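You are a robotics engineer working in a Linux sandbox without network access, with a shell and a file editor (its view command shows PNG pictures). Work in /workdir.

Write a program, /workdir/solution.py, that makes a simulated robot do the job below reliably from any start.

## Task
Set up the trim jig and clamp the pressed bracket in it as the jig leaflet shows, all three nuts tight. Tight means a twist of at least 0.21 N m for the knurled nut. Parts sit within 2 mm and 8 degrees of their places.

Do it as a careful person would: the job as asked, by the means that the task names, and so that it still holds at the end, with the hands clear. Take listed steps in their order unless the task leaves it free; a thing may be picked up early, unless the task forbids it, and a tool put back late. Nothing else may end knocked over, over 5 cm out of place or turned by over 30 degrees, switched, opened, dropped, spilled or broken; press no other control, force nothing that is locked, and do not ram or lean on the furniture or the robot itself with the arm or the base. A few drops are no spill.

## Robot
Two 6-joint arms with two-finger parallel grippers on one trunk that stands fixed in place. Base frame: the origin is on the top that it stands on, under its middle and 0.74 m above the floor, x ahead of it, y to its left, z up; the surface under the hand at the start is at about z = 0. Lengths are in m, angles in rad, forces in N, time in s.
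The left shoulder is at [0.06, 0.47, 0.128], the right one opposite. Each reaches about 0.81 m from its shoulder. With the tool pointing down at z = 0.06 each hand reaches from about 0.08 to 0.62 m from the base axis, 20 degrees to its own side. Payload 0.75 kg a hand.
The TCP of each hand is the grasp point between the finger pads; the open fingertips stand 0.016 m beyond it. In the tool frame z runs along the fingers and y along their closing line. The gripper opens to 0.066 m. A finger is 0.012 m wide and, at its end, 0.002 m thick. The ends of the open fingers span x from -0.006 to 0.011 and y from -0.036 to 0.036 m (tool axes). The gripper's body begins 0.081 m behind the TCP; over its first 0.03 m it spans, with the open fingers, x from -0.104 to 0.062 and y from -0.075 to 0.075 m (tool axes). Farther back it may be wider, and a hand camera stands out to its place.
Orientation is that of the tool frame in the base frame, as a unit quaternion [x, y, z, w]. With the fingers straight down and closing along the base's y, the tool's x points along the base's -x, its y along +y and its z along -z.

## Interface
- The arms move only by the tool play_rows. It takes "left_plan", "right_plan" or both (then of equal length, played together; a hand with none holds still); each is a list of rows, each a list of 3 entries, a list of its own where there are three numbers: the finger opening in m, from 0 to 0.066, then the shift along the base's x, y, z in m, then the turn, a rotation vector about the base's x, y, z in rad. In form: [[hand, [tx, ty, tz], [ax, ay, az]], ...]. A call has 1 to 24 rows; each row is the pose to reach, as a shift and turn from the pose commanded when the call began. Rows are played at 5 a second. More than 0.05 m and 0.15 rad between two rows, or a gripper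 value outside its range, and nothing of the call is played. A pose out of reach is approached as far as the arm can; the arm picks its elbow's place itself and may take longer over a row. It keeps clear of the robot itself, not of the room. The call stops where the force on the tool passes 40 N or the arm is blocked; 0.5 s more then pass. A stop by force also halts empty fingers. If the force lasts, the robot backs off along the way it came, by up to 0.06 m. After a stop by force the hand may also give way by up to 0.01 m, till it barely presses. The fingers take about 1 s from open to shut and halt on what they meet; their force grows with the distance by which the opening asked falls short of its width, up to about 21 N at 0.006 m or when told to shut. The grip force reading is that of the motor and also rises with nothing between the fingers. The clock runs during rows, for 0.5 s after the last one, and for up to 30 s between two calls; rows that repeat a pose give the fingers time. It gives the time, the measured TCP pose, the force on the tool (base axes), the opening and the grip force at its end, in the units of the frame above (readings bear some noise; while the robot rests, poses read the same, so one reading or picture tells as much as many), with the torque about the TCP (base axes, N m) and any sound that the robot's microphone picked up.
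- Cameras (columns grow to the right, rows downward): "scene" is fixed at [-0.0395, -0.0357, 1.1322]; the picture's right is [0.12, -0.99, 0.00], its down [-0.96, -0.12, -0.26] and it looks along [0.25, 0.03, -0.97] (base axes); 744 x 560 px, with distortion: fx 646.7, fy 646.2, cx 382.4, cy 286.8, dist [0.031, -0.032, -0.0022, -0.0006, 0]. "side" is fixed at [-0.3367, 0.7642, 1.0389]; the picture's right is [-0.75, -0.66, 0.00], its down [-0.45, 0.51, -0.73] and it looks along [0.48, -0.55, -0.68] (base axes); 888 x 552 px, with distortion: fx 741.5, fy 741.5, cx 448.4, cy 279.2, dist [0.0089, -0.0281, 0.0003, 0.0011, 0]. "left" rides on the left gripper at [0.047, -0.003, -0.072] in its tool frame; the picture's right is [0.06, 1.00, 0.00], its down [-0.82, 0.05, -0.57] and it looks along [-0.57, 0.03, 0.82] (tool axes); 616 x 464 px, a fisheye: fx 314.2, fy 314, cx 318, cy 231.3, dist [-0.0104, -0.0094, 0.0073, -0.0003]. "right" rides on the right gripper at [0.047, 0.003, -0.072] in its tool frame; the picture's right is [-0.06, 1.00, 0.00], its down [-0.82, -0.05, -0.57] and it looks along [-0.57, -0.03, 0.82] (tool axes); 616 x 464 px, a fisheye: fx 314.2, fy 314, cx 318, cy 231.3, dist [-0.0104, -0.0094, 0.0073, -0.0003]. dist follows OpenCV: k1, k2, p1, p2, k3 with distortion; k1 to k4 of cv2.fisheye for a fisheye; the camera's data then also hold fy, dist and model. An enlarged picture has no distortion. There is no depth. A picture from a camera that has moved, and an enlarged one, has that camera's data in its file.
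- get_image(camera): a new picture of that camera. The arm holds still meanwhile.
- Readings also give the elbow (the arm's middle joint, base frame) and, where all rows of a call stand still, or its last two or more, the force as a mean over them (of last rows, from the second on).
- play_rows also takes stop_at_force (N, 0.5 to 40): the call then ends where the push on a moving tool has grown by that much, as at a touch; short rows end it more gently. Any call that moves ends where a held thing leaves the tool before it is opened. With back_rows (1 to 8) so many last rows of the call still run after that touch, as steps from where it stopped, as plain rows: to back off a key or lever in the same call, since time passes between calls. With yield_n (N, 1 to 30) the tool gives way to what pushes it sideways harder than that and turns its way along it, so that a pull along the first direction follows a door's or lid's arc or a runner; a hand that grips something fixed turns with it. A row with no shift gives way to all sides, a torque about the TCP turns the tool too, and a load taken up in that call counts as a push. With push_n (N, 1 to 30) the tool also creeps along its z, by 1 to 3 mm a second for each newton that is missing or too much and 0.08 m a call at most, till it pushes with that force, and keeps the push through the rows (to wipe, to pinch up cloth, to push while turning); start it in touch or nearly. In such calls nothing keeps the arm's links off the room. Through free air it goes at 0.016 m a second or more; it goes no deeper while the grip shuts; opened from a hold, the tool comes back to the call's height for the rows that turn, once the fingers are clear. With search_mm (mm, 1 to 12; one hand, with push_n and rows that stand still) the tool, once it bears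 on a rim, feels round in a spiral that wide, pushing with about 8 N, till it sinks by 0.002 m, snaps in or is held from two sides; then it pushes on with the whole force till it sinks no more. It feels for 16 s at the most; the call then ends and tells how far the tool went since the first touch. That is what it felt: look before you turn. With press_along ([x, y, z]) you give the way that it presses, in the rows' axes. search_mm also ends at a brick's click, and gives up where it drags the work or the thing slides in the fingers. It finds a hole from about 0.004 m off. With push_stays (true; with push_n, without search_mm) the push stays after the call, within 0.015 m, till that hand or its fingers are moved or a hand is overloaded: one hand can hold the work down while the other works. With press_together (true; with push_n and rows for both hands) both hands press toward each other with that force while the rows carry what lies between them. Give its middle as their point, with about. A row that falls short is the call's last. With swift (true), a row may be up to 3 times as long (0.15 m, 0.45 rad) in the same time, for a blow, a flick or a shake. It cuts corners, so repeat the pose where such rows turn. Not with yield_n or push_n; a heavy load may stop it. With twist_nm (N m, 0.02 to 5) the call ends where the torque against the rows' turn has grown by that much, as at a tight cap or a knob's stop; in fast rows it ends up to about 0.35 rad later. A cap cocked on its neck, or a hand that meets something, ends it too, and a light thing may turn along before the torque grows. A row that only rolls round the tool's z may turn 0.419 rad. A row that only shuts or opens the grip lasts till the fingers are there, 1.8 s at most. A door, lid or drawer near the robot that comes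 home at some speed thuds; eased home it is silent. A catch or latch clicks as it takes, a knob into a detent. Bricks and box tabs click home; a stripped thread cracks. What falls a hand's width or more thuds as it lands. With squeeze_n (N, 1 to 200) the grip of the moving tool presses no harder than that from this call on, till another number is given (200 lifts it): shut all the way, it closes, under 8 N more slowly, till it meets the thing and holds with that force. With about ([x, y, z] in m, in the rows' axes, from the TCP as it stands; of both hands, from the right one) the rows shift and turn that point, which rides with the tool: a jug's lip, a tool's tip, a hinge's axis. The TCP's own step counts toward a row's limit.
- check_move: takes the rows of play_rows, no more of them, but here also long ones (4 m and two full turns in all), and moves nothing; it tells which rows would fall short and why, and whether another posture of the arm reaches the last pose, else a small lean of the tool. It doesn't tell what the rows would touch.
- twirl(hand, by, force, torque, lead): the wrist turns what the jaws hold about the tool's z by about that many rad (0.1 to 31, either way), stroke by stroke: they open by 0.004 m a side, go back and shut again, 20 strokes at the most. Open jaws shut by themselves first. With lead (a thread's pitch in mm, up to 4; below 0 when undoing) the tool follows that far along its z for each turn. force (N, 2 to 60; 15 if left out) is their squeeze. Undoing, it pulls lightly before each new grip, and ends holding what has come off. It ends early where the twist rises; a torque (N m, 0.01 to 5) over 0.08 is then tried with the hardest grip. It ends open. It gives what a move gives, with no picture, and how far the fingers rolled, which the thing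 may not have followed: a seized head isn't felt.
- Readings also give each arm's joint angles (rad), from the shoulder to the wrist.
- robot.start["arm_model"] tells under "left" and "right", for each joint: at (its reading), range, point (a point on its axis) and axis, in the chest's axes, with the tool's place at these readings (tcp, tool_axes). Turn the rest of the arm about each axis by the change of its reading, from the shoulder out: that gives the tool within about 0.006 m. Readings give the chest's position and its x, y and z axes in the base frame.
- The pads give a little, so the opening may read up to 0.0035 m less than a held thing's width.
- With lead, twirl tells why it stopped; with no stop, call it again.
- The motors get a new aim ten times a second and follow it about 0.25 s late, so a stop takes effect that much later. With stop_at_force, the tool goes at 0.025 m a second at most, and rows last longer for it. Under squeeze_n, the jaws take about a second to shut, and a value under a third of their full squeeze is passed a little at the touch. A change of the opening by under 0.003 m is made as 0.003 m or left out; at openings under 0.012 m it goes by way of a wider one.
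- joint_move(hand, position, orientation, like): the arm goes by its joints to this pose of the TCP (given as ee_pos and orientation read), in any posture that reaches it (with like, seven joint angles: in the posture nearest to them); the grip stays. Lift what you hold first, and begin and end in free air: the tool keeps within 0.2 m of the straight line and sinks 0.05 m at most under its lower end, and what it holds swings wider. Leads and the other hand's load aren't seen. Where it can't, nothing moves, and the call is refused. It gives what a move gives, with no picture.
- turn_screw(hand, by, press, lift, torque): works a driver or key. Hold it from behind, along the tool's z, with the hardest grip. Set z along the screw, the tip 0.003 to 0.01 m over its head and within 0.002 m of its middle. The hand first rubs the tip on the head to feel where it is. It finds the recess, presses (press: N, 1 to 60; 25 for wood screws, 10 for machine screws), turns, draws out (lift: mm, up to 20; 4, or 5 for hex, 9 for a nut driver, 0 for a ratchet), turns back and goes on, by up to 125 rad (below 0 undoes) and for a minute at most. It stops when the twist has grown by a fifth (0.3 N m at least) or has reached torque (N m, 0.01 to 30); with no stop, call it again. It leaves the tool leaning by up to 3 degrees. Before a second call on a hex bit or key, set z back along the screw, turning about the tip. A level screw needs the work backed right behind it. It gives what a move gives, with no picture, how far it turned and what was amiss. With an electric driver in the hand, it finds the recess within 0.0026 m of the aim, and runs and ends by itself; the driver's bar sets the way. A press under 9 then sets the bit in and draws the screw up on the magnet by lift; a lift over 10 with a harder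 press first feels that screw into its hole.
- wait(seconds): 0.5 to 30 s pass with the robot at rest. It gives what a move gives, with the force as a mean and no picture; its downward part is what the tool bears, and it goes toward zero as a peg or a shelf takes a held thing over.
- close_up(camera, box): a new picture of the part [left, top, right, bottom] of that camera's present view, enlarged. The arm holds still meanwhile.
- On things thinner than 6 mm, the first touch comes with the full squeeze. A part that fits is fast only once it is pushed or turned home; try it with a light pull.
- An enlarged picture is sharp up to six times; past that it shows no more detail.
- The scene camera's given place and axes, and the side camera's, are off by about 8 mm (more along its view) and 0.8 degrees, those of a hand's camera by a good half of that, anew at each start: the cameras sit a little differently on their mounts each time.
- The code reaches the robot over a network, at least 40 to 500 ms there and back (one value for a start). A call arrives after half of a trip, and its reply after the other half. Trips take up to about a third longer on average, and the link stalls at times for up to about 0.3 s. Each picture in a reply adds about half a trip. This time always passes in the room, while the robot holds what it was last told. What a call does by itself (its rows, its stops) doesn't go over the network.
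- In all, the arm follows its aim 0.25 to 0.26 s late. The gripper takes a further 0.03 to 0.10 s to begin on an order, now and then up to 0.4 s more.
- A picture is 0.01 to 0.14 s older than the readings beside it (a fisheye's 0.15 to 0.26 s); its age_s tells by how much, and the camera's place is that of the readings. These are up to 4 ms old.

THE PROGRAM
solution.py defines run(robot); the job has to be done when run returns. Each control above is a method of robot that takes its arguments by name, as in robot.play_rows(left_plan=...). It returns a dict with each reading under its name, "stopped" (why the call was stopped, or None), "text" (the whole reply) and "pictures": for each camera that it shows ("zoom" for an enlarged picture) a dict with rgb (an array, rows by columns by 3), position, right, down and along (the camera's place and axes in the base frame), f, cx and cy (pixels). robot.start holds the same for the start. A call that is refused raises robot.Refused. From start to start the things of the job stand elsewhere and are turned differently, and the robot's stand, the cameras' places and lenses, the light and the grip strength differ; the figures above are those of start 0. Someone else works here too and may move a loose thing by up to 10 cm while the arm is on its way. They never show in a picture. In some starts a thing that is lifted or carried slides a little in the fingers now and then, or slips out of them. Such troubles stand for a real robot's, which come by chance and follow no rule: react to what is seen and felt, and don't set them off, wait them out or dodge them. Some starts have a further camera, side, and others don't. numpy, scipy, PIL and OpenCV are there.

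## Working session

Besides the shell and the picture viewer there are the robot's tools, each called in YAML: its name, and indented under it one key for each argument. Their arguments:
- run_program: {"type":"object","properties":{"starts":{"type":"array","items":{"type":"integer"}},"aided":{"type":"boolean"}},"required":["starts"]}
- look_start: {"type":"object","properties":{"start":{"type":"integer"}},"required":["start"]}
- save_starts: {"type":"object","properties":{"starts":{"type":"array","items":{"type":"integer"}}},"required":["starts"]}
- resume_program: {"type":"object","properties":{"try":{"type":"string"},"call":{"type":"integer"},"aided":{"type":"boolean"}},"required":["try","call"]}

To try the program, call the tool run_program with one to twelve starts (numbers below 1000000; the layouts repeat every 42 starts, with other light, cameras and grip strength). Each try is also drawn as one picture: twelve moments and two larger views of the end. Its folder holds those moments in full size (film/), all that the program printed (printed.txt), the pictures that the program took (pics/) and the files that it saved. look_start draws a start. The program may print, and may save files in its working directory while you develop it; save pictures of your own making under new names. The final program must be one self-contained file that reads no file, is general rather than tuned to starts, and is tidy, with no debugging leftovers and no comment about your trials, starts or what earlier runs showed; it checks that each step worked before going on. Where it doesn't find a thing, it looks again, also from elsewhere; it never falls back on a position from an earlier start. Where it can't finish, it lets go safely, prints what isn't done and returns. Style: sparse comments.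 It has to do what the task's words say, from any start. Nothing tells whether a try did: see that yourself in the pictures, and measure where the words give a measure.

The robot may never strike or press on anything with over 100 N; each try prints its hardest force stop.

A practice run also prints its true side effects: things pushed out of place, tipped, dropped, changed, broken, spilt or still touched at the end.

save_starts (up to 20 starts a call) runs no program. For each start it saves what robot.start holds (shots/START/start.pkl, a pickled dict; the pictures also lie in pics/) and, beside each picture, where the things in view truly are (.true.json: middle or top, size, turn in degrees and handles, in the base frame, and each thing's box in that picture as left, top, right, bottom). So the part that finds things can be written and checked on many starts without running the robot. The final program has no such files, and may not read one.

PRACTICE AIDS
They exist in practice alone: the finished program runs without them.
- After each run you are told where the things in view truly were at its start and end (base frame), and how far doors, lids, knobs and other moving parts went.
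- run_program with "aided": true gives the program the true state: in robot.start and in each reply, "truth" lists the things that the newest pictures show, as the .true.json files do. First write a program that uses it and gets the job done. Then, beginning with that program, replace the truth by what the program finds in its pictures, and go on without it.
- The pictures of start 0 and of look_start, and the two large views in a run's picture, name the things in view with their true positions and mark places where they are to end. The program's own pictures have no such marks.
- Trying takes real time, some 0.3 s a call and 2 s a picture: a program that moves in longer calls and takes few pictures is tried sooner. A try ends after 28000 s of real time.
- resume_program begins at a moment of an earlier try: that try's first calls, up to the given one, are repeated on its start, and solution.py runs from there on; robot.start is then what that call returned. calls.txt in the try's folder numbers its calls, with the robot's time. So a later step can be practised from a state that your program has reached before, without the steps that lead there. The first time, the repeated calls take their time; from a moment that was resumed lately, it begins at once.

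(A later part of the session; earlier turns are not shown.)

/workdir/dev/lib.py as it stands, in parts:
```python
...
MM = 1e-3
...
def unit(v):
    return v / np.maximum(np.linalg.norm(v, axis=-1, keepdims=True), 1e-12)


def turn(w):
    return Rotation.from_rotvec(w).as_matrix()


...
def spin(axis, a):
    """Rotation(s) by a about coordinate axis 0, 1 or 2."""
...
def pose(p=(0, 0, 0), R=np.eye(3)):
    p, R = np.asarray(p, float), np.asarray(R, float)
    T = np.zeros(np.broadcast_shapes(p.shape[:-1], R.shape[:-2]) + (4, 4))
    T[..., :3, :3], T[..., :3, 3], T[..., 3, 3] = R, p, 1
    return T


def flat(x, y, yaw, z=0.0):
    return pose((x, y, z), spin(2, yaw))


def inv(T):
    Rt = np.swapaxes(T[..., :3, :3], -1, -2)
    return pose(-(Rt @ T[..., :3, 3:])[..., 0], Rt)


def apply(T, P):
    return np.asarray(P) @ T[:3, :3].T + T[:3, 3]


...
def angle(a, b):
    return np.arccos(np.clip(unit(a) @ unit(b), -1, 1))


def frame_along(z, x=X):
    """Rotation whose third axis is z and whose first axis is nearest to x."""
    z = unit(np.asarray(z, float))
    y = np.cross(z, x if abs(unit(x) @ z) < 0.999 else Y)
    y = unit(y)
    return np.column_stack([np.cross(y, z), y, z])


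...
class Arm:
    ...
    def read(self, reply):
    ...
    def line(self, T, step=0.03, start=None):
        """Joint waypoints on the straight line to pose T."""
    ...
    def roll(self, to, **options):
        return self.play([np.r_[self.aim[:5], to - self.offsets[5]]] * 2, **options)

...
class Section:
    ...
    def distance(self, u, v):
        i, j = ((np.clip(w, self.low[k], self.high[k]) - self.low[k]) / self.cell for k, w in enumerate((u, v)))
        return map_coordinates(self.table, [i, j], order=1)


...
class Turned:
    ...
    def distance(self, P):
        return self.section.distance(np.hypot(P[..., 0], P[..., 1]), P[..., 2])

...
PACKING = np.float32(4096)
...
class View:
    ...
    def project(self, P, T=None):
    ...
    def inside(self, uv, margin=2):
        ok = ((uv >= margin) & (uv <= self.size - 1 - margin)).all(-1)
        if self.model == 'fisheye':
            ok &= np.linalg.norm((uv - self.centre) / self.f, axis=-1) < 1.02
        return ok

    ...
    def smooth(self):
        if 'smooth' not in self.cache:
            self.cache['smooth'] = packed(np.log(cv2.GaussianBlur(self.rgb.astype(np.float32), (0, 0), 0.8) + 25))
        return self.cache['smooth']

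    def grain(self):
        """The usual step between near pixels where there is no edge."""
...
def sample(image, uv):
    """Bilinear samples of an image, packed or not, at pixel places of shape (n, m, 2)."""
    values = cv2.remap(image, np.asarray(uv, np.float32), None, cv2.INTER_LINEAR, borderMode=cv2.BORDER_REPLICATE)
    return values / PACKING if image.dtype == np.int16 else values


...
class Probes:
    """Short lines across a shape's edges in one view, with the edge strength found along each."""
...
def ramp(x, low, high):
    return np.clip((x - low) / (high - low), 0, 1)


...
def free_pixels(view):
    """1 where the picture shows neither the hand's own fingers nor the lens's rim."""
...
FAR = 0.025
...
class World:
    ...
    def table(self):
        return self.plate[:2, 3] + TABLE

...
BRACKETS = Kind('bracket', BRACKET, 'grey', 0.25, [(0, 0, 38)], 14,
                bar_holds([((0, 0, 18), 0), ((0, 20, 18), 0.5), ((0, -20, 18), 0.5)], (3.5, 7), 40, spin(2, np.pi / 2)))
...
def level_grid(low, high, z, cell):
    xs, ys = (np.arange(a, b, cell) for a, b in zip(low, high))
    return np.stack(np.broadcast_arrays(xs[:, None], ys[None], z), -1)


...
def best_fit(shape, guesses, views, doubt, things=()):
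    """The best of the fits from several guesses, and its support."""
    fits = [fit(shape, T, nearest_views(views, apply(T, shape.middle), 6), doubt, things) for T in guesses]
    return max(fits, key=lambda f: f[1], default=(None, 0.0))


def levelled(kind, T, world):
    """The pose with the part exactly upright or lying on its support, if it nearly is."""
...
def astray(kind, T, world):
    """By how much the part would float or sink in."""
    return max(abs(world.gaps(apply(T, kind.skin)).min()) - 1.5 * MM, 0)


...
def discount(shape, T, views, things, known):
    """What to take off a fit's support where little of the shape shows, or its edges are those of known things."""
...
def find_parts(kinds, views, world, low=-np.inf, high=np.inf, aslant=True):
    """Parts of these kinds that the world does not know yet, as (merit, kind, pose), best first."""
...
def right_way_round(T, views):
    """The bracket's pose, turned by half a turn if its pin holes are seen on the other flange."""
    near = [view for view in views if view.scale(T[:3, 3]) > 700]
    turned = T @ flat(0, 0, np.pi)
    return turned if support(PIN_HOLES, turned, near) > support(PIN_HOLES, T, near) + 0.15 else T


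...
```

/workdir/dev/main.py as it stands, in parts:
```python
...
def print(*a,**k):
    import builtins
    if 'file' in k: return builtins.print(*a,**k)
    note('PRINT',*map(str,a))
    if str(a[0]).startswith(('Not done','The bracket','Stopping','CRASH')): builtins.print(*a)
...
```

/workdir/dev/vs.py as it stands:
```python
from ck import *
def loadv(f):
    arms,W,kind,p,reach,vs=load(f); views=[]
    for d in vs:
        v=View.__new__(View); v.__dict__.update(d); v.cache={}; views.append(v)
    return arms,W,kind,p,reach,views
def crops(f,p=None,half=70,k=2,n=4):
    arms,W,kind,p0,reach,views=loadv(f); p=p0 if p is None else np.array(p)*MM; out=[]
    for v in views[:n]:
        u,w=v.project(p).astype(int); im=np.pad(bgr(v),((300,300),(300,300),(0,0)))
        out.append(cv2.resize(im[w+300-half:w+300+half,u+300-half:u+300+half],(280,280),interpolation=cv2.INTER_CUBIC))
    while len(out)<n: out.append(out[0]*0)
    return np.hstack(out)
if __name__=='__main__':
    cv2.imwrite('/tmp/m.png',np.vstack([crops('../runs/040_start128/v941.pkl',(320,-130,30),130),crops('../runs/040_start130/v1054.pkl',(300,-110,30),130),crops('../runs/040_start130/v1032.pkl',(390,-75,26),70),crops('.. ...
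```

View /tmp/m.png

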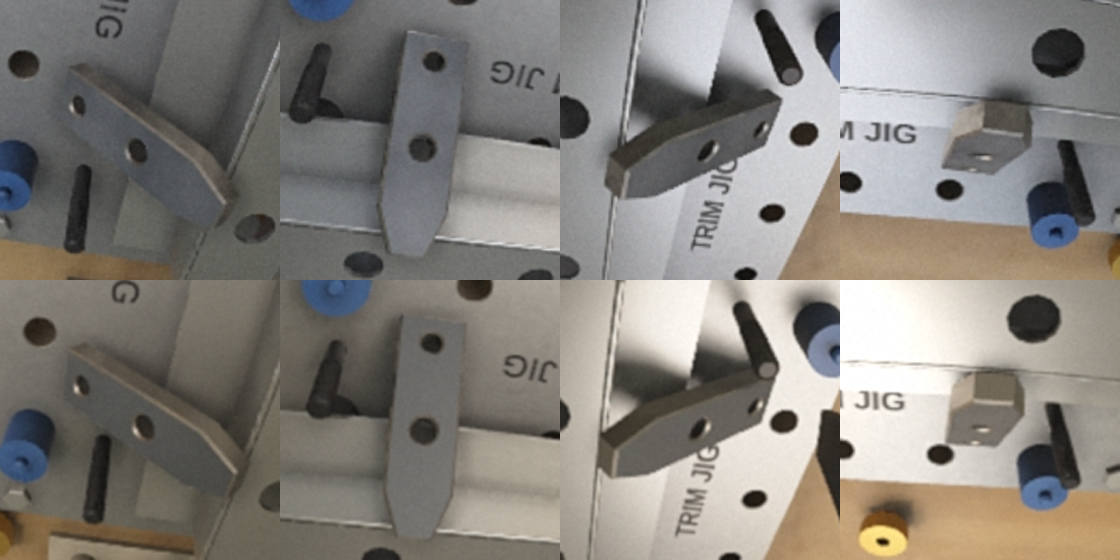

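```bash
cd /workdir && cat src/20_view.py src/25_fit.py; sed -n 1,98p src/15_shapes.py; grep -n "def free_pixels" -A12 src/*.py
```

```text
# ---------------------------------------------------------------- pictures

PACKING = np.float32(4096)


def given_pose(picture):
    return pose(picture['position'], np.column_stack([picture[k] for k in ('right', 'down', 'along')]))


class View:
    """A picture with its camera's pose. For a hand's camera the pose follows the arm's calibration."""

    def __init__(self, picture, arm=None):
        self.rgb, self.arm = picture['rgb'], arm
        self.size = np.array(self.rgb.shape[1::-1])
        self.f = np.array([picture['f'], picture.get('fy', picture['f'])])
        self.centre = np.array([picture['cx'], picture['cy']])
        self.model, self.dist = picture.get('model'), picture.get('dist')
        self.T = given_pose(picture)
        self.cache = {}
        if arm:
            self.reading, self.width = arm.plain_ik(self.T @ inv(arm.nominal_mount))[0], arm.width
            self.update()

    def update(self):
        self.tool = self.arm.fk(self.reading + self.arm.offsets)
        self.T = self.tool @ self.arm.mount

    @property
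    def eye(self):
        return self.T[:3, 3]

    def project(self, P, T=None):
        T = self.T if T is None else T
        C = (np.asarray(P) - T[:3, 3]) @ T[:3, :3]
        if self.model == 'fisheye':
            r = np.maximum(np.hypot(C[..., 0], C[..., 1]), 1e-9)
            a = np.minimum(np.arctan2(r, C[..., 2]), 1.5)
            k, s = self.dist, a * a
            xy = C[..., :2] * (a * (1 + s * (k[0] + s * (k[1] + s * (k[2] + s * k[3])))) / r)[..., None]
        else:
            xy = C[..., :2] / np.maximum(C[..., 2:], 1e-4)
            if self.model:
                k1, k2, p1, p2, k3 = self.dist
                x, y, s = xy[..., 0], xy[..., 1], np.minimum((xy ** 2).sum(-1), 1.2)
                g = 1 + s * (k1 + s * (k2 + s * k3))
                xy = np.stack([x * g + 2 * p1 * x * y + p2 * (s + 2 * x * x),
                               y * g + 2 * p2 * x * y + p1 * (s + 2 * y * y)], -1)
        return xy * self.f + self.centre

    def rays(self, uv):
        uv = np.asarray(uv, float).reshape(-1, 1, 2)
        K = np.array([[self.f[0], 0, self.centre[0]], [0, self.f[1], self.centre[1]], [0, 0, 1]])
        undistort = cv2.fisheye.undistortPoints if self.model == 'fisheye' else cv2.undistortPoints
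        xy = undistort(uv, K, np.array(self.dist, float) if self.model else None).reshape(-1, 2)
        return unit(np.c_[xy, np.ones(len(xy))]) @ self.T[:3, :3].T

    def inside(self, uv, margin=2):
        ok = ((uv >= margin) & (uv <= self.size - 1 - margin)).all(-1)
        if self.model == 'fisheye':
            ok &= np.linalg.norm((uv - self.centre) / self.f, axis=-1) < 1.02
        return ok

    def scale(self, p):
        """Pixels per metre at point p."""
        return self.f[0] / np.linalg.norm(p - self.eye)

    def grey(self):
        return cv2.GaussianBlur(self.rgb.astype(np.float32).mean(2), (0, 0), 0.6)

    def smooth(self):
        if 'smooth' not in self.cache:
            self.cache['smooth'] = packed(np.log(cv2.GaussianBlur(self.rgb.astype(np.float32), (0, 0), 0.8) + 25))
        return self.cache['smooth']

    def grain(self):
        """The usual step between near pixels where there is no edge."""
        if 'grain' not in self.cache:
            image = self.smooth()[::3] / PACKING
            steps = np.linalg.norm(image[:, 2:] - image[:, :-2], axis=2)
            self.cache['grain'] = max(float(np.median(steps[steps > 0])), 0.006)
        return self.cache['grain']


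def packed(image):
    return (image * PACKING).astype(np.int16)


def sample(image, uv):
    """Bilinear samples of an image, packed or not, at pixel places of shape (n, m, 2)."""
    values = cv2.remap(image, np.asarray(uv, np.float32), None, cv2.INTER_LINEAR, borderMode=cv2.BORDER_REPLICATE)
    return values / PACKING if image.dtype == np.int16 else values


def disc(n):
    return cv2.getStructuringElement(cv2.MORPH_ELLIPSE, (int(n) | 1, int(n) | 1))


def plan_view(view, image, low, high, z, cell):
    """The image as seen from above on the level z; rows run along x, columns along y."""
    xs, ys = (np.arange(a, b, cell) for a, b in zip(low, high))
    P = np.stack(np.broadcast_arrays(xs[:, None], ys[None], z), -1)
    uv = view.project(P)
    return sample(image, uv), view.inside(uv)


def best_match(score, points, low, cell, yaws):
    """The place and yaw at which the given plane points collect the highest mean score."""
    pad = int(np.linalg.norm(points[:, :2], axis=1).max() / cell) + 2
    padded = np.pad(score, pad)
    best = (-np.inf, None)
    for yaw in yaws:
        total = np.zeros_like(score)
        for i, j in np.round(points @ spin(2, yaw)[:2].T / cell).astype(int) + pad:
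            total += padded[i:i + score.shape[0], j:j + score.shape[1]]
        at = np.unravel_index(total.argmax(), total.shape)
        if total[at] / len(points) > best[0]:
            best = total[at] / len(points), flat(*(np.array(low) + np.array(at) * cell), yaw)
    return best
# ---------------------------------------------------------------- fitting shapes to pictures

FINGER = np.array([(-85, -30, 33, 6, 28), (-45, -25, 29, 6, 28), (-20, -16, 18, 2.5, 17),
                   (0, -6, 13, 0, 7.5), (16, 0, 9.5, 0, 2.2)]) * MM


def in_fingers(P, width, margin):
    """Whether points in the tool frame lie in a finger. FINGER rows: z, x from, x to, inner and outer face."""
    x0, x1, y0, y1 = (np.interp(P[..., 2], FINGER[:, 0], column) for column in FINGER.T[1:])
    y = np.abs(P[..., 1]) - width / 2
    return ((P[..., 0] > x0 - margin) & (P[..., 0] < x1 + margin) & (y > y0 - margin / 3) & (y < y1 + margin)
            & (P[..., 2] < FINGER[-1, 0] + margin))


def visible(view, P, things):
    """Whether the view sees the points past its own fingers and past the things (shape, pose)."""
    way = unit(view.eye - P)
    seen = view.inside(view.project(P), 4)
    if view.arm:
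        out = np.minimum(np.arange(0.02, 0.125, 0.003), np.linalg.norm(view.eye - P, axis=1)[:, None])
        seen &= ~in_fingers(apply(inv(view.tool), view.eye - out[..., None] * way[:, None]), view.width, 1.5 * MM).any(1)
    steps = np.r_[0.7, 1.4, 2.2, 3.2, 4.5, np.arange(6, 30, 2.0), np.arange(30, 110, 4.0)] * MM
    for shape, T in things:
        d = apply(T, shape.middle) - P
        near = seen & (np.linalg.norm(np.cross(d, way), axis=1) < shape.radius) & ((d * way).sum(1) > -shape.radius)
        if near.any():
            rays = P[near, None] + steps[:, None] * way[near, None]
            seen[near] = shape.distance(apply(inv(T), rays), 0.0).min(1) > -0.12 * MM
    return seen


class Probes:
    """Short lines across a shape's edges in one view, with the edge strength found along each."""

    def __init__(self, view, shape, T, reach, others=()):
        edges = shape.edges(apply(inv(T), view.eye))
        world = moved(T, edges)
        along = view.project(world[:, :3] + 0.5 * MM * world[:, 3:]) - view.project(world[:, :3])
        self.scale = view.f[0] / np.linalg.norm(world[:, :3] - view.eye, axis=1)
        keep = np.linalg.norm(along, axis=1) > 0.12 * MM * self.scale
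        keep[keep] = visible(view, world[keep, :3], [(shape, T), *others])
        self.view, self.points, self.scale = view, edges[keep, :3], self.scale[keep]
        self.count = len(self.points)
        if not self.count:
            return
        along = unit(along[keep])
        self.uv, self.normal = view.project(world[keep, :3]), along[:, ::-1] * (1, -1)
        n = int(np.clip(reach * np.median(self.scale), 4, 60))
        self.offsets = np.arange(-n, n + 1.0)
        lines = self.uv[:, None] + np.arange(-n - 1, n + 2)[:, None] * self.normal[:, None]
        length = np.clip(0.3 * MM * self.scale, 0.7, 3)[:, None, None]
        colour = sum(sample(view.smooth(), lines + k * length * along[:, None]) for k in (-1, 0, 1)) / 3
        step = np.linalg.norm(colour[:, 2:] - colour[:, :-2], axis=2) * view.inside(lines[:, 1:-1])
        ridge = np.maximum(step - grey_opening(step, (1, 9)) - view.grain(), 0)
        crest = step / np.maximum(grey_dilation(step, (1, 5)), 1e-6)
        self.strength = ridge / (ridge + 3 * view.grain()) * crest ** 4

    def across(self, T):
        return ((self.view.project(apply(T, self.points)) - self.uv) * self.normal).sum(1)

    def pull(self, T, blur):
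        """Where the edges lie near the present ones, how sure that is, and the blur in pixels."""
        sigma = np.maximum(blur * self.scale, 0.8)
        gap = self.offsets - self.across(T)[:, None]
        chance = self.strength * np.exp(-0.5 * (gap / sigma[:, None]) ** 2)
        total = chance.sum(1)
        return (chance * gap).sum(1) / np.maximum(total, 1e-9), total / (total + 0.5), sigma

    def support(self, T):
        gap = np.abs(self.offsets - self.across(T)[:, None])
        return (self.strength * (gap < np.maximum(0.25 * MM * self.scale, 1.0)[:, None])).max(1)


def fit(shape, T, views, doubt, others=(), axes=np.eye(3), blur=None):
    """Refines a pose to the edges in the views, and tells the share of edges that it then finds.

    doubt holds the spread of the given pose: shifts along the axes and turns about them."""
    doubt = np.array(doubt, float)
    middle = apply(T, shape.middle)
    blur = blur or max(doubt[:3].max(), 0.5 * MM)

    def posed(x):
        return pose(middle + axes @ x[:3], turn(axes @ x[3:])) @ pose(-middle) @ T

    x = np.zeros(6)
    for last in (False, False, False, True):
        probes = [p for p in (Probes(view, shape, posed(x), 2.5 * blur, others) for view in views) if p.count]
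        if not probes:
            return T, 0.0
        slopes = [np.stack([p.across(posed(x + d)) for d in np.eye(6) * 1e-5], 1) / 1e-5 for p in probes]
        for _ in range(4):
            H, g = np.diag(doubt ** -2.0), -x / doubt ** 2
            for p, J in zip(probes, slopes):
                gap, sure, sigma = p.pull(posed(x), blur)
                weight = sure / sigma ** 2 / 4
                H, g = H + J.T @ (J * weight[:, None]), g + J.T @ (gap * weight)
            x = x + 1.3 * np.linalg.solve(H, g)
            blur = 0.15 * MM if last else max(blur * 0.8, 0.15 * MM)
    return posed(x), np.concatenate([p.support(posed(x)) for p in probes]).mean()


def support(shape, T, views, others=()):
    probes = [p for p in (Probes(view, shape, T, MM, others) for view in views) if p.count]
    return np.concatenate([p.support(T) for p in probes]).mean() if probes else 0.0
# ---------------------------------------------------------------- shapes (given in mm, kept in m)

class Section:
    """A plane outline with a table of the signed distance to it."""

    def __init__(self, corners, holes=()):
        self.corners = np.array(corners, float) * MM
        self.cell = max(np.ptp(self.corners, axis=0).max() / 250, 0.25 * MM)
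        self.low = self.corners.min(0) - 0.03
        self.high = self.corners.max(0) + 0.03
        grid = np.stack(np.meshgrid(*map(np.arange, self.low, self.high + 2 * self.cell, [self.cell] * 2),
                                    indexing='ij'), -1)
        gap, inside = np.full(grid.shape[:2], np.inf), np.zeros(grid.shape[:2], bool)
        for a, b in zip(self.corners, np.roll(self.corners, -1, 0)):
            d, side = grid - a, b - a
            t = np.clip(d @ side / (side @ side), 0, 1)
            gap = np.minimum(gap, np.linalg.norm(d - t[..., None] * side, axis=-1))
            if side[1]:
                inside ^= ((d[..., 1] < 0) != (d[..., 1] < side[1])) & (d[..., 0] < d[..., 1] * side[0] / side[1])
        self.table = np.where(inside, -gap, gap)
        for hole in np.reshape(holes, (-1, 3)) * MM:
            self.table = np.maximum(self.table, hole[2] - np.linalg.norm(grid - hole[:2], axis=-1))

    def distance(self, u, v):
        i, j = ((np.clip(w, self.low[k], self.high[k]) - self.low[k]) / self.cell for k, w in enumerate((u, v)))
        return map_coordinates(self.table, [i, j], order=1)


def circle(x, y, z, r, n=24):
    """Edge samples, as rows of a point and a direction, of a level circle."""
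    a = (np.arange(n) + 0.5) * 2 * np.pi / n
    c, s = np.cos(a), np.sin(a)
    return np.c_[(x + r * c) * MM, (y + r * s) * MM, np.full(n, z * MM), -s, c, np.zeros(n)]


def stroke(a, b, step):
    """Edge samples of a straight line."""
    a, b = np.array(a, float), np.array(b, float)
    n = int(round(np.linalg.norm(b - a) / step))
    return np.c_[(a + (np.arange(n)[:, None] + 0.5) / max(n, 1) * (b - a)) * MM, np.tile(unit(b - a), (n, 1))]


def outline(corners, z, step):
    return np.vstack([stroke([*a, z], [*b, z], step) for a, b in zip(corners, np.roll(corners, -1, 0))])


def moved(T, edges):
    return np.c_[apply(T, edges[:, :3]), edges[:, 3:] @ T[:3, :3].T]


def oblong(x, y):
    return [(-x, -y), (x, -y), (x, y), (-x, y)]


class Turned:
    """A body turned about z from a profile of (radius, height), from the bottom to the top."""

    def __init__(self, profile):
        self.profile = np.array(profile, float)
        self.section = Section(np.vstack([self.profile, self.profile[::-1] * (-1, 1)]))
        r = self.profile[:, 0].max()
        self.box = np.array([(-r, -r, profile[0][1]), (r, r, profile[-1][1])]) * MM
        self.rings = np.vstack([circle(0, 0, z, r, int(12 + 2.2 * r)) for r, z in profile])

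    def distance(self, P):
        return self.section.distance(np.hypot(P[..., 0], P[..., 1]), P[..., 2])

    def edges(self, eye):
        edges, eye = [self.rings], eye / MM
        for (r0, z0), (r1, z1) in zip(self.profile, self.profile[1:]):
            if z1 - z0 > 1:
                cos = (r0 + (r1 - r0) / (z1 - z0) * (eye[2] - z0)) / max(np.hypot(*eye[:2]), 1e-6)
                for a in np.arctan2(eye[1], eye[0]) + np.arccos(cos) * np.array([-1, 1]) if abs(cos) < 1 else ():
                    c, s = np.cos(a), np.sin(a)
                    edges.append(stroke((r0 * c, r0 * s, z0), (r1 * c, r1 * s, z1), 2.0))
        return np.vstack(edges)


class Slab:
    """An outline in x and y, with round holes (x, y, radius), drawn out between two heights."""

    def __init__(self, corners, bottom, top, step=5.0, holes=()):
        self.section = Section(corners, holes)
        self.box = np.c_[[np.min(corners, 0), np.max(corners, 0)], [bottom, top]] * MM
        self.lines = np.vstack([outline(corners, bottom, step), outline(corners, top, step)]
                               + [stroke([*c, bottom], [*c, top], step) for c in corners])

    def distance(self, P):
        across = self.section.distance(P[..., 0], P[..., 1])
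        along = np.maximum(self.box[0, 2] - P[..., 2], P[..., 2] - self.box[1, 2])
        return np.minimum(np.maximum(across, along), 0) + np.hypot(np.maximum(across, 0), np.maximum(along, 0))

    def edges(self, eye):
        return self.lines


class Shape:
    """Solids, each at its pose, and further edges such as those of holes."""
src/35_colour.py:13:def free_pixels(view):
src/35_colour.py-14-    """1 where the picture shows neither the hand's own fingers nor the lens's rim."""
src/35_colour.py-15-    if 'free' not in view.cache:
src/35_colour.py-16-        uv = np.stack(np.meshgrid(*(np.arange(3, n, 6.0) for n in view.size)), -1)
src/35_colour.py-17-        free = visible(view, view.eye + 0.2 * view.rays(uv), []).reshape(uv.shape[:2]).astype(np.uint8)
src/35_colour.py-18-        view.cache['free'] = cv2.resize(cv2.erode(free, disc(3)), tuple(view.size.tolist()))
src/35_colour.py-19-    return view.cache['free']
src/35_colour.py-20-
src/35_colour.py-21-
src/35_colour.py-22-def learn_tints(arm, views, plate):
src/35_colour.py-23-    """Notes how the grey plate and the wooden table look to this hand's camera."""
src/35_colour.py-24-    grid = np.stack(np.meshgrid(np.linspace(-1, 1, 12), np.linspace(-1, 1, 12), 1.0), -1).reshape(-1, 3)
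src/35_colour.py-25-    on_plate = apply(plate, grid * (0.1, 0.13, PLATE_TOP))
```

```bash
cd /workdir/dev && cat > tum.py <<'EOF'
from vs import *
import sys,time
def strange_edges(view, things, blur):
    """Strength and direction (as a doubled angle) of the picture's edges that are not those of known things."""
    gx, gy = (cv2.Sobel(view.smooth() / PACKING, cv2.CV_32F, *order, scale=0.25) for order in ((1, 0), (0, 1)))
    step = np.sqrt((gx * gx + gy * gy).sum(2)) + 1e-6
    ridge = np.maximum(step - grey_opening(step, (7, 7)) - view.grain(), 0)
    strength = ridge / (ridge + 3 * view.grain()) * (step / grey_dilation(step, (3, 3))) ** 4 * free_pixels(view)
    for probes in (Probes(view, *thing, MM, things) for thing in things):
        for uv, normal, scale in zip(probes.uv, probes.normal, probes.scale) if probes.count else ():
            ends = uv + np.outer((-1, 1), normal[::-1] * (1, -1)) * min(4 * MM, 0.03 * 1) * scale
            cv2.line(strength, *ends.round().astype(int).tolist(), 0, 3)
    doubled = np.dstack([(gy * gy - gx * gx).sum(2), -2 * (gx * gy).sum(2)]) * (strength / step ** 2)[..., None]
    return cv2.GaussianBlur(doubled, (0, 0), blur) * np.float32(1.3 * blur)

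def edge_tensors(views, things, low, high, cell):
    """For each cell of space, a matrix M such that d M d tells how well the views agree on a strange edge along d."""
    P = np.stack([level_grid(low, high, z, cell) for z in np.arange(0, 0.09, cell)], 2).astype(np.float32)
    field = np.zeros(P.shape + (3,), np.float32)
    for view in views:
        image = strange_edges(view, things, 0.6 * cell * view.scale(P.mean((0, 1, 2))))
        for layer, points in zip(field, P):
            uv = view.project(points)
            c, s = (sample(image, uv) * view.inside(uv)[..., None]).transpose(2, 0, 1)[..., None, None]
            b = unit(np.cross(points - view.eye, view.T[:3, 0]))
            a = unit(np.cross(b, points - view.eye))
            aa, ab, bb = (u[..., None] * v[..., None, :] for u, v in ((a, a), (a, b), (b, b)))
            layer += (c * (aa - bb) + s * (ab + ab.swapaxes(-1, -2))) / len(views)
    return field

def tumbled_poses(shape, views, things, low, high, count=6, cell=2.5 * MM, N=60000):
    rng = np.random.default_rng(0)
    field = edge_tensors(views, things, low, high, cell)
    edges = shape.edges(Z)
    edges = edges[(np.abs(edges[:, 5]) < 0.1) & (edges[:, 2] > 2 * MM)]
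    edges = edges[shape.distance(edges[:, None, :3] + np.arange(1, 30, 2)[:, None] * MM * Z).min(1) > -0.2 * MM]
    edges = edges[::len(edges) // 70 + 1]
    corner = np.r_[low, 0]
    def score(T):
        total = 0
        for edge in edges:
            ijk = np.clip(np.round((T[:, :3, :3] @ edge[:3] + T[:, :3, 3] - corner) / cell).astype(int), 0, np.array(field.shape[:3]) - 1)
            d = T[:, :3, :3] @ edge[3:]
            total += np.einsum('ni,nij,nj->n', d, field[tuple(ijk.T)], d)
        return total / len(edges)
    power = np.sqrt((field ** 2).sum((3, 4)))
    seeds = np.argwhere(power >= grey_dilation(power, (3, 3, 3)))
    seeds = seeds[np.argsort(-power[tuple(seeds.T)])[:400]]
    along = np.linalg.eigh(field[tuple(seeds.T)])[1][..., -1]
    on_seed = pose(corner + seeds * cell, [frame_along(d * sign) for d, sign in zip(along, rng.choice((-1, 1), len(along)))])
    on_edge = inv(pose(edges[:, :3], [frame_along(d) for d in edges[:, 3:]]))
    T = rng.choice(on_seed, N) @ pose(R=spin(2, rng.uniform(0, 2 * np.pi, N))) @ rng.choice(on_edge, N)
    T = T[T[:, 2, 2] > -0.2]
    T = T[np.argsort(-score(T))[:300]]
    for spread in np.geomspace(4 * MM, MM, 10):
        x = rng.normal(0, spread, (len(T) * 30, 6)) * (rng.random((len(T) * 30, 6)) < 0.4)
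        x[::30] = 0
        trials = np.repeat(T, 30, 0) @ pose(x[:, :3], turn(x[:, 3:] / np.roll(shape.box[1] - shape.middle,0).max() * (2,1,1)))
        scores = score(trials).reshape(len(T), -1)
        T = trials.reshape(len(T), -1, 4, 4)[np.arange(len(T)), scores.argmax(1)]
    best = []
    for i in np.argsort(-scores.max(1)):
        if len(best) < count and all(np.linalg.norm(apply(T[i], edges[:, :3]) - apply(other, edges[:, :3]), axis=1).max() > 8 * MM for other,_ in best):
            best.append((T[i],scores[i].max()))
    return best
if __name__=='__main__':
  for f in sys.argv[1:]:
    arms,W,kind,p,reach,views=loadv(f)
    if kind.colour!='grey': continue
    things=W.things(); shape=kind.shape
    low,high=p[:2]-reach,p[:2]+reach
    t=time.time(); best=tumbled_poses(shape,views,things,low,high); t1=time.time()-t; out=[]; known={}
    for T,sc in best:
        T,e=best_fit(shape,[T],views,[2*MM]*3+[3*MM/shape.radius]*3,things)
        T = levelled(kind, right_way_round(T, views) if kind is BRACKETS else T, W)
        m=0.7+e-40*astray(kind,T,W)-discount(shape,T,views,things,known)
        out.append((m,'%.2f(%.2f) %s t%.0f'%(m,sc,(apply(T,kind.centre)/MM).round().astype(int).tolist(),np.degrees(angle(T[:3,2],Z)))))
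    print(f[8:-4],kind.name,'%.0fs'%t1,' | '.join(o[1] for o in sorted(out,reverse=True)[:3]),flush=True)
EOF
python3 tum.py ../runs/042_start146/v292.pkl ../runs/042_start151/v327.pkl ../runs/041_start135/v326.pkl
```

```text
042_start146/v292 strap 3s 0.65(0.17) [382, -36, 31] t90 | 0.52(0.17) [372, -34, 30] t91 | 0.43(0.17) [372, -37, 31] t92
042_start151/v327 strap 3s 0.66(0.19) [459, -48, 50] t34 | 0.63(0.19) [455, -47, 53] t33 | 0.63(0.19) [453, -46, 55] t33
041_start135/v326 strap 3s 1.18(0.21) [367, -330, 25] t32 | 1.03(0.20) [367, -333, 28] t121 | 0.97(0.20) [367, -325, 23] t61
```

```bash
cd /workdir/dev && cat > t9.py <<'EOF'
from tum import *
rows=[]
for f,p in (('../runs/042_start146/v292.pkl',(288,-106,48)),('../runs/042_start151/v327.pkl',(285,-111,48))):
    arms,W,kind,p0,reach,views=loadv(f); print(len(views),p0/MM,[round(v.scale(p0)) for v in views],[round(v.grain(),3) for v in views]); out=[]
    for v in views[:4]:
        im=strange_edges(v,W.things(),0.8); m=np.hypot(im[...,0],im[...,1]); print(np.percentile(m,[50,90,99,99.9]))
        u,w=v.project(np.array(p)*MM).astype(int); m=np.pad(np.clip(m*400,0,255).astype(np.uint8),300)
        out.append(m[w+300-140:w+300+140,u+300-140:u+300+140])
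    rows.append(np.hstack(out))
cv2.imwrite('/tmp/m.png',np.vstack(rows))
EOF
python3 t9.py
```

```text
4 [ 291.81 -105.44   20.  ] [1568, 1568, 1573, 1579] [0.027, 0.024, 0.028, 0.026]
[0.   0.03 0.29 0.47]
[0.   0.06 0.38 0.53]
[0.   0.03 0.35 0.54]
[0.   0.07 0.43 0.56]
4 [ 295.32 -109.58   20.  ] [1581, 1561, 1575, 1568] [0.022, 0.02, 0.022, 0.02]
[0.   0.04 0.31 0.5 ]
[0.   0.07 0.41 0.55]
[0.   0.03 0.39 0.57]
[0.   0.09 0.47 0.61]
```

View /tmp/m.png

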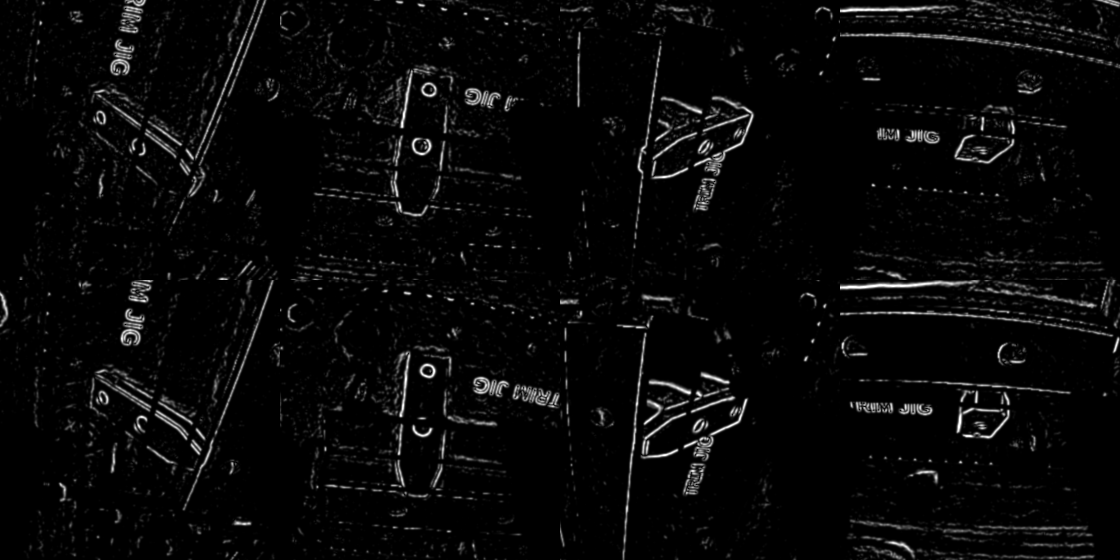

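```bash
cd /workdir/dev && python3 - <<'EOF'
s=open('tum.py').read()
a=s.index('def edge_tensors'); b=s.index("if __name__")
s=s[:a]+'''def edge_tensors(views, things, P, cell):
    """For each cell of space, a matrix M such that d M d tells how well the views agree on a strange edge along d."""
    field = np.zeros(P.shape + (3,), np.float32)
    for view in views:
        image = strange_edges(view, things, 0.5 * cell * view.scale(P.mean((0, 1, 2))))
        for layer, points in zip(field, P):
            uv = view.project(points)
            c, s = (sample(image, uv) * view.inside(uv)[..., None]).transpose(2, 0, 1)[..., None, None]
            b = unit(np.cross(points - view.eye, view.T[:3, 0]))
            a = unit(np.cross(b, points - view.eye))
            aa, ab, bb = (u[..., None] * v[..., None, :] for u, v in ((a, a), (a, b), (b, b)))
            layer += (c * (aa - bb) + s * (ab + ab.swapaxes(-1, -2))) / len(views)
    return field

def tumbled_poses(kind, views, world, low, high, count=6, cell=2.5 * MM, N=300000, dbg=None):
    rng, shape = np.random.default_rng(0), kind.shape
    P = np.stack([level_grid(low, high, z, cell) for z in np.arange(-cell, 0.1, cell)], 2).astype(np.float32)
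    gaps = np.array([world.gaps(layer) for layer in P])
    field = edge_tensors(views, world.things(), P, cell) * ramp(gaps, MM, 3 * MM).astype(np.float32)[..., None, None]
    edges = shape.edges(Z)
    edges = edges[(np.abs(edges[:, 5]) < 0.1) & (edges[:, 2] > 2 * MM)]
    edges = edges[shape.distance(edges[:, None, :3] + np.arange(1, 30, 2)[:, None] * MM * Z).min(1) > -0.2 * MM]
    edges = edges[::len(edges) // 70 + 1]
    def cells(T, point):
        ijk = np.round((T[:, :3, :3] @ point + T[:, :3, 3] - P[0, 0, 0]) / cell).astype(int)
        return np.ravel_multi_index(ijk.T, gaps.shape, 'clip')
    def score(T):
        total = 0
        for edge in edges:
            d = T[:, :3, :3] @ edge[3:]
            total += np.einsum('ni,nij,nj->n', d, field.reshape(-1, 3, 3)[cells(T, edge[:3])], d)
        return total / len(edges)
    def resting(T):
        gap = np.min([gaps.flat[cells(T, point)] for point in kind.skin[::len(kind.skin) // 30]], 0)
        return (np.abs(gap) < 4.5 * MM) & (T[:, 2, 2] > -0.2)
    power = np.sqrt((field ** 2).sum((3, 4))) * (gaps < FAR)
    seeds = np.argwhere(power >= grey_dilation(power, (3, 3, 3)))
    seeds = seeds[np.argsort(-power[tuple(seeds.T)])[:SEEDS]]
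    if dbg is not None:
        near=np.flatnonzero(np.abs(shape.distance(apply(inv(dbg),P[tuple(seeds.T)])))<2*MM)
        print('true score',score(dbg[None]),resting(dbg[None]),'seeds on it',near, power[tuple(seeds.T)][[0,10,100,-1]])
    along = np.linalg.eigh(field[tuple(seeds.T)])[1][..., -1]
    on_seed = pose(P[tuple(seeds.T)], [frame_along(d * rng.choice((-1, 1))) for d in along])
    on_edge = inv(pose(edges[:, :3], [frame_along(d) for d in edges[:, 3:]]))
    T = rng.choice(on_seed, N) @ pose(R=spin(2, rng.uniform(0, 2 * np.pi, N))) @ rng.choice(on_edge, N)
    T = T[resting(T)]; n=len(T)
    T = T[np.argsort(-score(T))[:300]]
    for spread in np.geomspace(4 * MM, MM, 10):
        x = rng.normal(0, spread, (len(T) * 30, 6)) * (rng.random((len(T) * 30, 6)) < 0.4)
        x[::30] = 0
        trials = np.repeat(T, 30, 0) @ pose(x[:, :3], turn(x[:, 3:] / shape.radius * (2,1,1)))
        scores = (score(trials) * resting(trials)).reshape(len(T), -1)
        T = trials.reshape(len(T), -1, 4, 4)[np.arange(len(T)), scores.argmax(1)]
    best = []
    for i in np.argsort(-scores.max(1)):
        if len(best) < count and all(np.linalg.norm(apply(T[i], edges[:, :3]) - apply(other, edges[:, :3]), axis=1).max() > 12 * MM for other,_ in best):
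            best.append((T[i],scores[i].max()))
    if dbg is not None: print('resting',n,'hits',(np.linalg.norm(T[:,:3,3]-dbg[:3,3],axis=1)<0.004).sum())
    return best
SEEDS=600
'''+s[b:].replace("tumbled_poses(shape,views,things,low,high)","tumbled_poses(kind,views,W,low,high)")
s=s.replace("tolist(), 0, 3)","tolist(), 0, 4)").replace("min(4 * MM, 0.03 * 1)","6 * MM")
open('tum.py','w').write(s)
EOF
python3 tum.py ../runs/042_start146/v292.pkl ../runs/042_start151/v327.pkl ../runs/041_start135/v326.pkl
```

```text
042_start146/v292 strap 5s 1.15(0.20) [287, -106, 48] t43 | 0.98(0.14) [293, -106, 54] t41 | 0.84(0.13) [372, -74, 57] t96
042_start151/v327 strap 5s 1.17(0.21) [286, -110, 46] t40 | 1.02(0.15) [291, -110, 50] t39 | 0.96(0.14) [377, -101, 56] t93
041_start135/v326 strap 5s 1.17(0.18) [367, -330, 25] t32 | 0.97(0.17) [367, -325, 23] t61 | 0.93(0.14) [366, -321, 29] t63
```

```bash
cd /workdir/dev && cat > t10.py <<'EOF'
from tum import *
for f in sys.argv[1:]:
    arms,W,kind,p,reach,views=loadv(f)
    if kind.colour!='grey': continue
    things=W.things(); shape=kind.shape
    low,high=np.maximum(p[:2]-reach,W.table[0]),np.minimum(p[:2]+reach,W.table[1])
    def show(found,n):
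        out=[];seen=[]
        for m,T in sorted(found,key=lambda f:-f[0]):
            c=apply(T,kind.centre)
            if any(np.linalg.norm(c-s)<0.012 for s in seen) or any(o.kind.shape.distance(apply(inv(o.T),[c]))[0]<MM for o in W.parts): continue
            seen.append(c); out.append('%.2f %s t%.0f'%(m,' '.join(map(str,(c/MM).round().astype(int))),np.degrees(angle(T[:3,2],Z))))
        return ' | '.join(out[:n])
    t=time.time(); old=[(m,T) for m,k,T in find_parts([kind],views,W,low,high)]; t0=time.time()-t
    t=time.time(); best=tumbled_poses(kind,views,W,low,high); new=[]; known={}
    for T,sc in best:
        T,e=best_fit(shape,[T],views,[2*MM]*3+[3*MM/shape.radius]*3,things)
        T = levelled(kind, right_way_round(T, views) if kind is BRACKETS else T, W)
        new.append((0.7+e-40*astray(kind,T,W)-discount(shape,T,views,things,known),T))
    print(f[17:-4],kind.name[:3],'old %.0fs'%t0,show(old,1),'   NEW %.0fs'%(time.time()-t),show(new,2),flush=True)
EOF
ls ../runs/04[012]_*/v*.pkl > /tmp/vs.txt; wc -l /tmp/vs.txt; split -n r/2 /tmp/vs.txt /tmp/vs_; (OMP_NUM_THREADS=1 timeout 570 python3 t10.py $(cat /tmp/vs_aa) > /tmp/o1 2>&1 & OMP_NUM_THREADS=1 timeout 570 python3 t10.py $(cat /tmp/vs_ab) > /tmp/o2 2>&1; wait); cat /tmp/o1 /tmp/o2 | sort
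```

```text
161 /tmp/vs.txt
128/v357 bra old 21s 1.25 408 -364 31 t23    NEW 10s 1.39 408 -364 31 t24 | 0.00 415 -377 22 t66
128/v394 str old 16s 1.23 417 -240 20 t0    NEW 7s 1.20 417 -240 20 t0 | 1.04 509 -170 18 t59
128/v414 str old 15s 1.29 417 -240 21 t3    NEW 7s 1.29 417 -240 21 t2 | 1.23 423 -285 20 t0
128/v448 str old 11s 1.23 409 -90 37 t23    NEW 7s 1.05 506 -109 17 t42 | 0.91 505 -68 19 t43
128/v522 str old 14s 0.92 376 -99 52 t15    NEW 6s 1.09 461 -26 54 t35 | 0.98 461 -46 48 t38
128/v535 str old 12s 1.00 376 -3 36 t0    NEW 6s 1.06 511 97 22 t50 | 0.90 507 70 17 t36
128/v724 was old 6s 1.38 278 -186 20 t0    NEW 6s 1.39 278 -186 20 t0
128/v781 was old 5s 1.30 422 -185 20 t0    NEW 6s 1.30 422 -185 20 t0 | 1.00 383 -127 53 t88
128/v820 was old 6s 1.36 421 -188 20 t0    NEW 6s 1.36 421 -188 20 t0 | 0.97 509 -131 24 t54
130/v379 bra old 11s 1.29 433 -484 13 t0    NEW 9s 1.29 433 -484 13 t0 | 1.08 364 -468 13 t0
130/v415 str old 10s 1.13 399 -273 19 t0    NEW 7s 1.13 399 -273 19 t0 | 0.99 374 -273 19 t0
130/v459 str old 10s 1.26 399 -273 20 t3    NEW 6s 1.25 399 -273 20 t3 | 1.15 401 -365 19 t0
130/v485 str old 12s 0.91 364 16 51 t38    NEW 6s 1.06 446 -39 56 t34 | 1.03 450 -28 58 t34
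130/v498 str old 12s 0.87 400 110 13 t45    NEW 6s 1.06 506 109 23 t42 | 1.00 503 91 20 t42
130/v833 str old 12s 1.18 403 -366 20 t7    NEW 6s 1.17 404 -366 20 t0 | 0.88 438 -315 19 t84
130/v880 was old 5s 1.23 398 -304 8 t3    NEW 6s 1.23 397 -304 7 t3 | 0.89 429 -282 16 t97
130/v921 was old 5s 1.17 327 -279 14 t46    NEW 6s 1.17 327 -279 14 t46 | 0.84 381 -159 35 t77
130/v950 was old 5s 1.35 352 -228 2 t0    NEW 6s 1.36 352 -228 2 t0 | 1.04 357 -228 13 t64
131/v407 bra old 11s 1.35 354 -499 13 t0    NEW 9s 1.38 354 -499 13 t0 | 1.15 392 -441 14 t0
131/v424 bra old 10s 1.36 355 -500 13 t0    NEW 8s 1.37 355 -500 13 t0 | 1.08 347 -512 13 t0
131/v470 str old 12s 1.17 407 -296 20 t0    NEW 7s 1.16 407 -296 20 t0 | 1.02 382 -296 20 t0
131/v516 str old 12s 1.20 441 -159 23 t0    NEW 6s 1.20 441 -159 23 t0 | 1.05 464 -168 23 t0
131/v563 str old 11s 1.20 441 -159 23 t0    NEW 6s 1.20 441 -159 23 t0 | 1.06 463 -168 23 t0
131/v624 was old 5s 1.27 297 -263 7 t3    NEW 6s 1.27 297 -263 7 t3
131/v660 was old 6s 1.38 400 -215 2 t0    NEW 5s 1.39 400 -215 2 t0
131/v697 was old 6s 1.39 397 -215 2 t0    NEW 6s 1.38 397 -215 3 t2
132/v1035 str old 15s 0.99 405 -7 38 t12    NEW 7s 0.96 396 3 41 t69 | 0.92 505 67 23 t46
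132/v1234 str old 12s 0.96 408 -49 55 t0    NEW 6s 0.97 511 -32 29 t38 | 0.94 510 -45 26 t38
132/v1279 str old 12s 0.91 527 -52 47 t32    NEW 6s 0.97 511 -32 29 t38 | 0.95 509 -50 25 t39
132/v1704 str old 12s 0.94 400 -2 23 t6    NEW 6s 1.00 510 -56 24 t43 | 0.98 507 -44 31 t45
132/v1825 str old 13s 0.99 407 -10 40 t23    NEW 6s 1.01 404 -7 38 t101 | 0.94 388 -6 35 t79
132/v1851 str old 12s 0.91 527 -53 48 t45    NEW 6s 0.99 510 -51 24 t39 | 0.96 513 -21 31 t39
132/v1969 str old 12s 0.92 526 -53 48 t46    NEW 6s 0.96 513 -20 31 t39 | 0.95 510 -48 25 t39
132/v2097 str old 13s 0.95 376 111 18 t39    NEW 6s 0.96 511 -33 29 t39 | 0.95 509 -46 26 t39
132/v2520 str old 13s 1.11 406 -7 37 t26    NEW 6s 1.05 509 -50 26 t40 | 1.03 508 -37 30 t40
132/v2613 str old 14s 1.03 401 -1 24 t9    NEW 6s 1.03 510 -33 30 t41 | 0.99 509 -56 24 t42
132/v385 bra old 12s 1.29 328 -432 13 t0    NEW 9s 1.30 328 -432 13 t0 | 1.04 397 -433 13 t0
132/v409 bra old 13s 1.30 323 -51 56 t10    NEW 9s 1.28 323 -51 56 t11 | 0.91 321 19 56 t10
132/v444 str old 13s 1.09 274 -236 25 t11    NEW 7s 1.08 275 -236 24 t16 | 0.65 259 -239 16 t83
132/v489 str old 11s 1.13 440 -103 23 t0    NEW 6s 1.12 440 -103 23 t0 | 0.98 514 -16 34 t47
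132/v503 str old 12s 1.09 437 -102 23 t2    NEW 5s 1.07 430 -9 66 t26 | 0.90 465 -20 56 t17
132/v555 str old 12s 1.14 403 -9 38 t25    NEW 6s 1.12 403 -9 38 t28 | 1.01 508 -54 25 t37
132/v941 str old 13s 0.94 371 -123 63 t4    NEW 6s 1.06 512 -41 27 t40 | 1.02 508 -67 22 t39
135/v326 str old 14s 1.20 367 -330 25 t33    NEW 7s 1.17 367 -330 25 t32
137/v309 str old 13s 1.21 306 -192 23 t0    NEW 7s 1.21 306 -192 23 t2 | 0.96 301 -200 32 t102
137/v358 str old 16s 1.24 297 -193 23 t0    NEW 7s 1.23 297 -193 23 t0 | 0.93 283 -193 34 t104
137/v375 str old 15s 1.20 295 -201 23 t0    NEW 7s 1.19 295 -201 23 t0 | 1.04 277 -184 21 t4
137/v401 str old 17s 1.28 286 -212 20 t20    NEW 7s 1.27 286 -212 20 t22 | 1.08 265 -197 27 t26
138/v280 str old 11s 1.19 377 -125 36 t0    NEW 7s 1.17 434 -218 23 t2 | 1.00 447 -239 23 t0
138/v322 str old 13s 1.13 433 -219 23 t0    NEW 6s 1.02 521 -100 30 t39 | 0.97 390 -86 56 t89
139/v284 str old 12s 1.16 351 -306 9 t0    NEW 7s 1.04 363 -133 54 t71 | 1.04 363 -112 54 t71
141/v310 str old 15s 1.15 258 -236 8 t6    NEW 6s 1.13 258 -237 7 t7 | 0.92 367 -106 49 t51
142/v333 str old 14s 1.13 328 -236 9 t0    NEW 7s 1.13 328 -236 9 t0 | 0.96 386 -126 33 t101
142/v355 str old 12s 1.17 395 -257 20 t2    NEW 7s 1.16 395 -257 20 t3 | 0.95 516 -207 18 t61
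142/v427 was old 5s 1.19 308 -263 15 t45    NEW 6s 1.20 308 -263 15 t45 | 0.89 371 -210 12 t74
143/v281 str old 14s 1.22 286 -219 5 t3    NEW 7s 1.22 286 -219 5 t4 | 1.05 260 -221 7 t6
143/v330 str old 14s 1.27 282 -223 5 t0    NEW 7s 1.28 282 -223 5 t0 | 1.08 256 -226 7 t5
143/v349 str old 14s 1.26 279 -223 5 t0    NEW 7s 1.26 279 -223 5 t0 | 1.07 254 -227 7 t4
143/v375 str old 14s 1.25 276 -224 5 t0    NEW 7s 1.25 276 -224 5 t0 | 1.10 308 -220 5 t0
143/v402 str old 13s 1.26 272 -225 5 t0    NEW 7s 1.24 272 -225 5 t0 | 1.07 246 -229 6 t4
143/v428 str old 12s 1.26 266 -227 5 t0    NEW 7s 1.24 266 -227 5 t0 | 1.07 241 -231 6 t3
```

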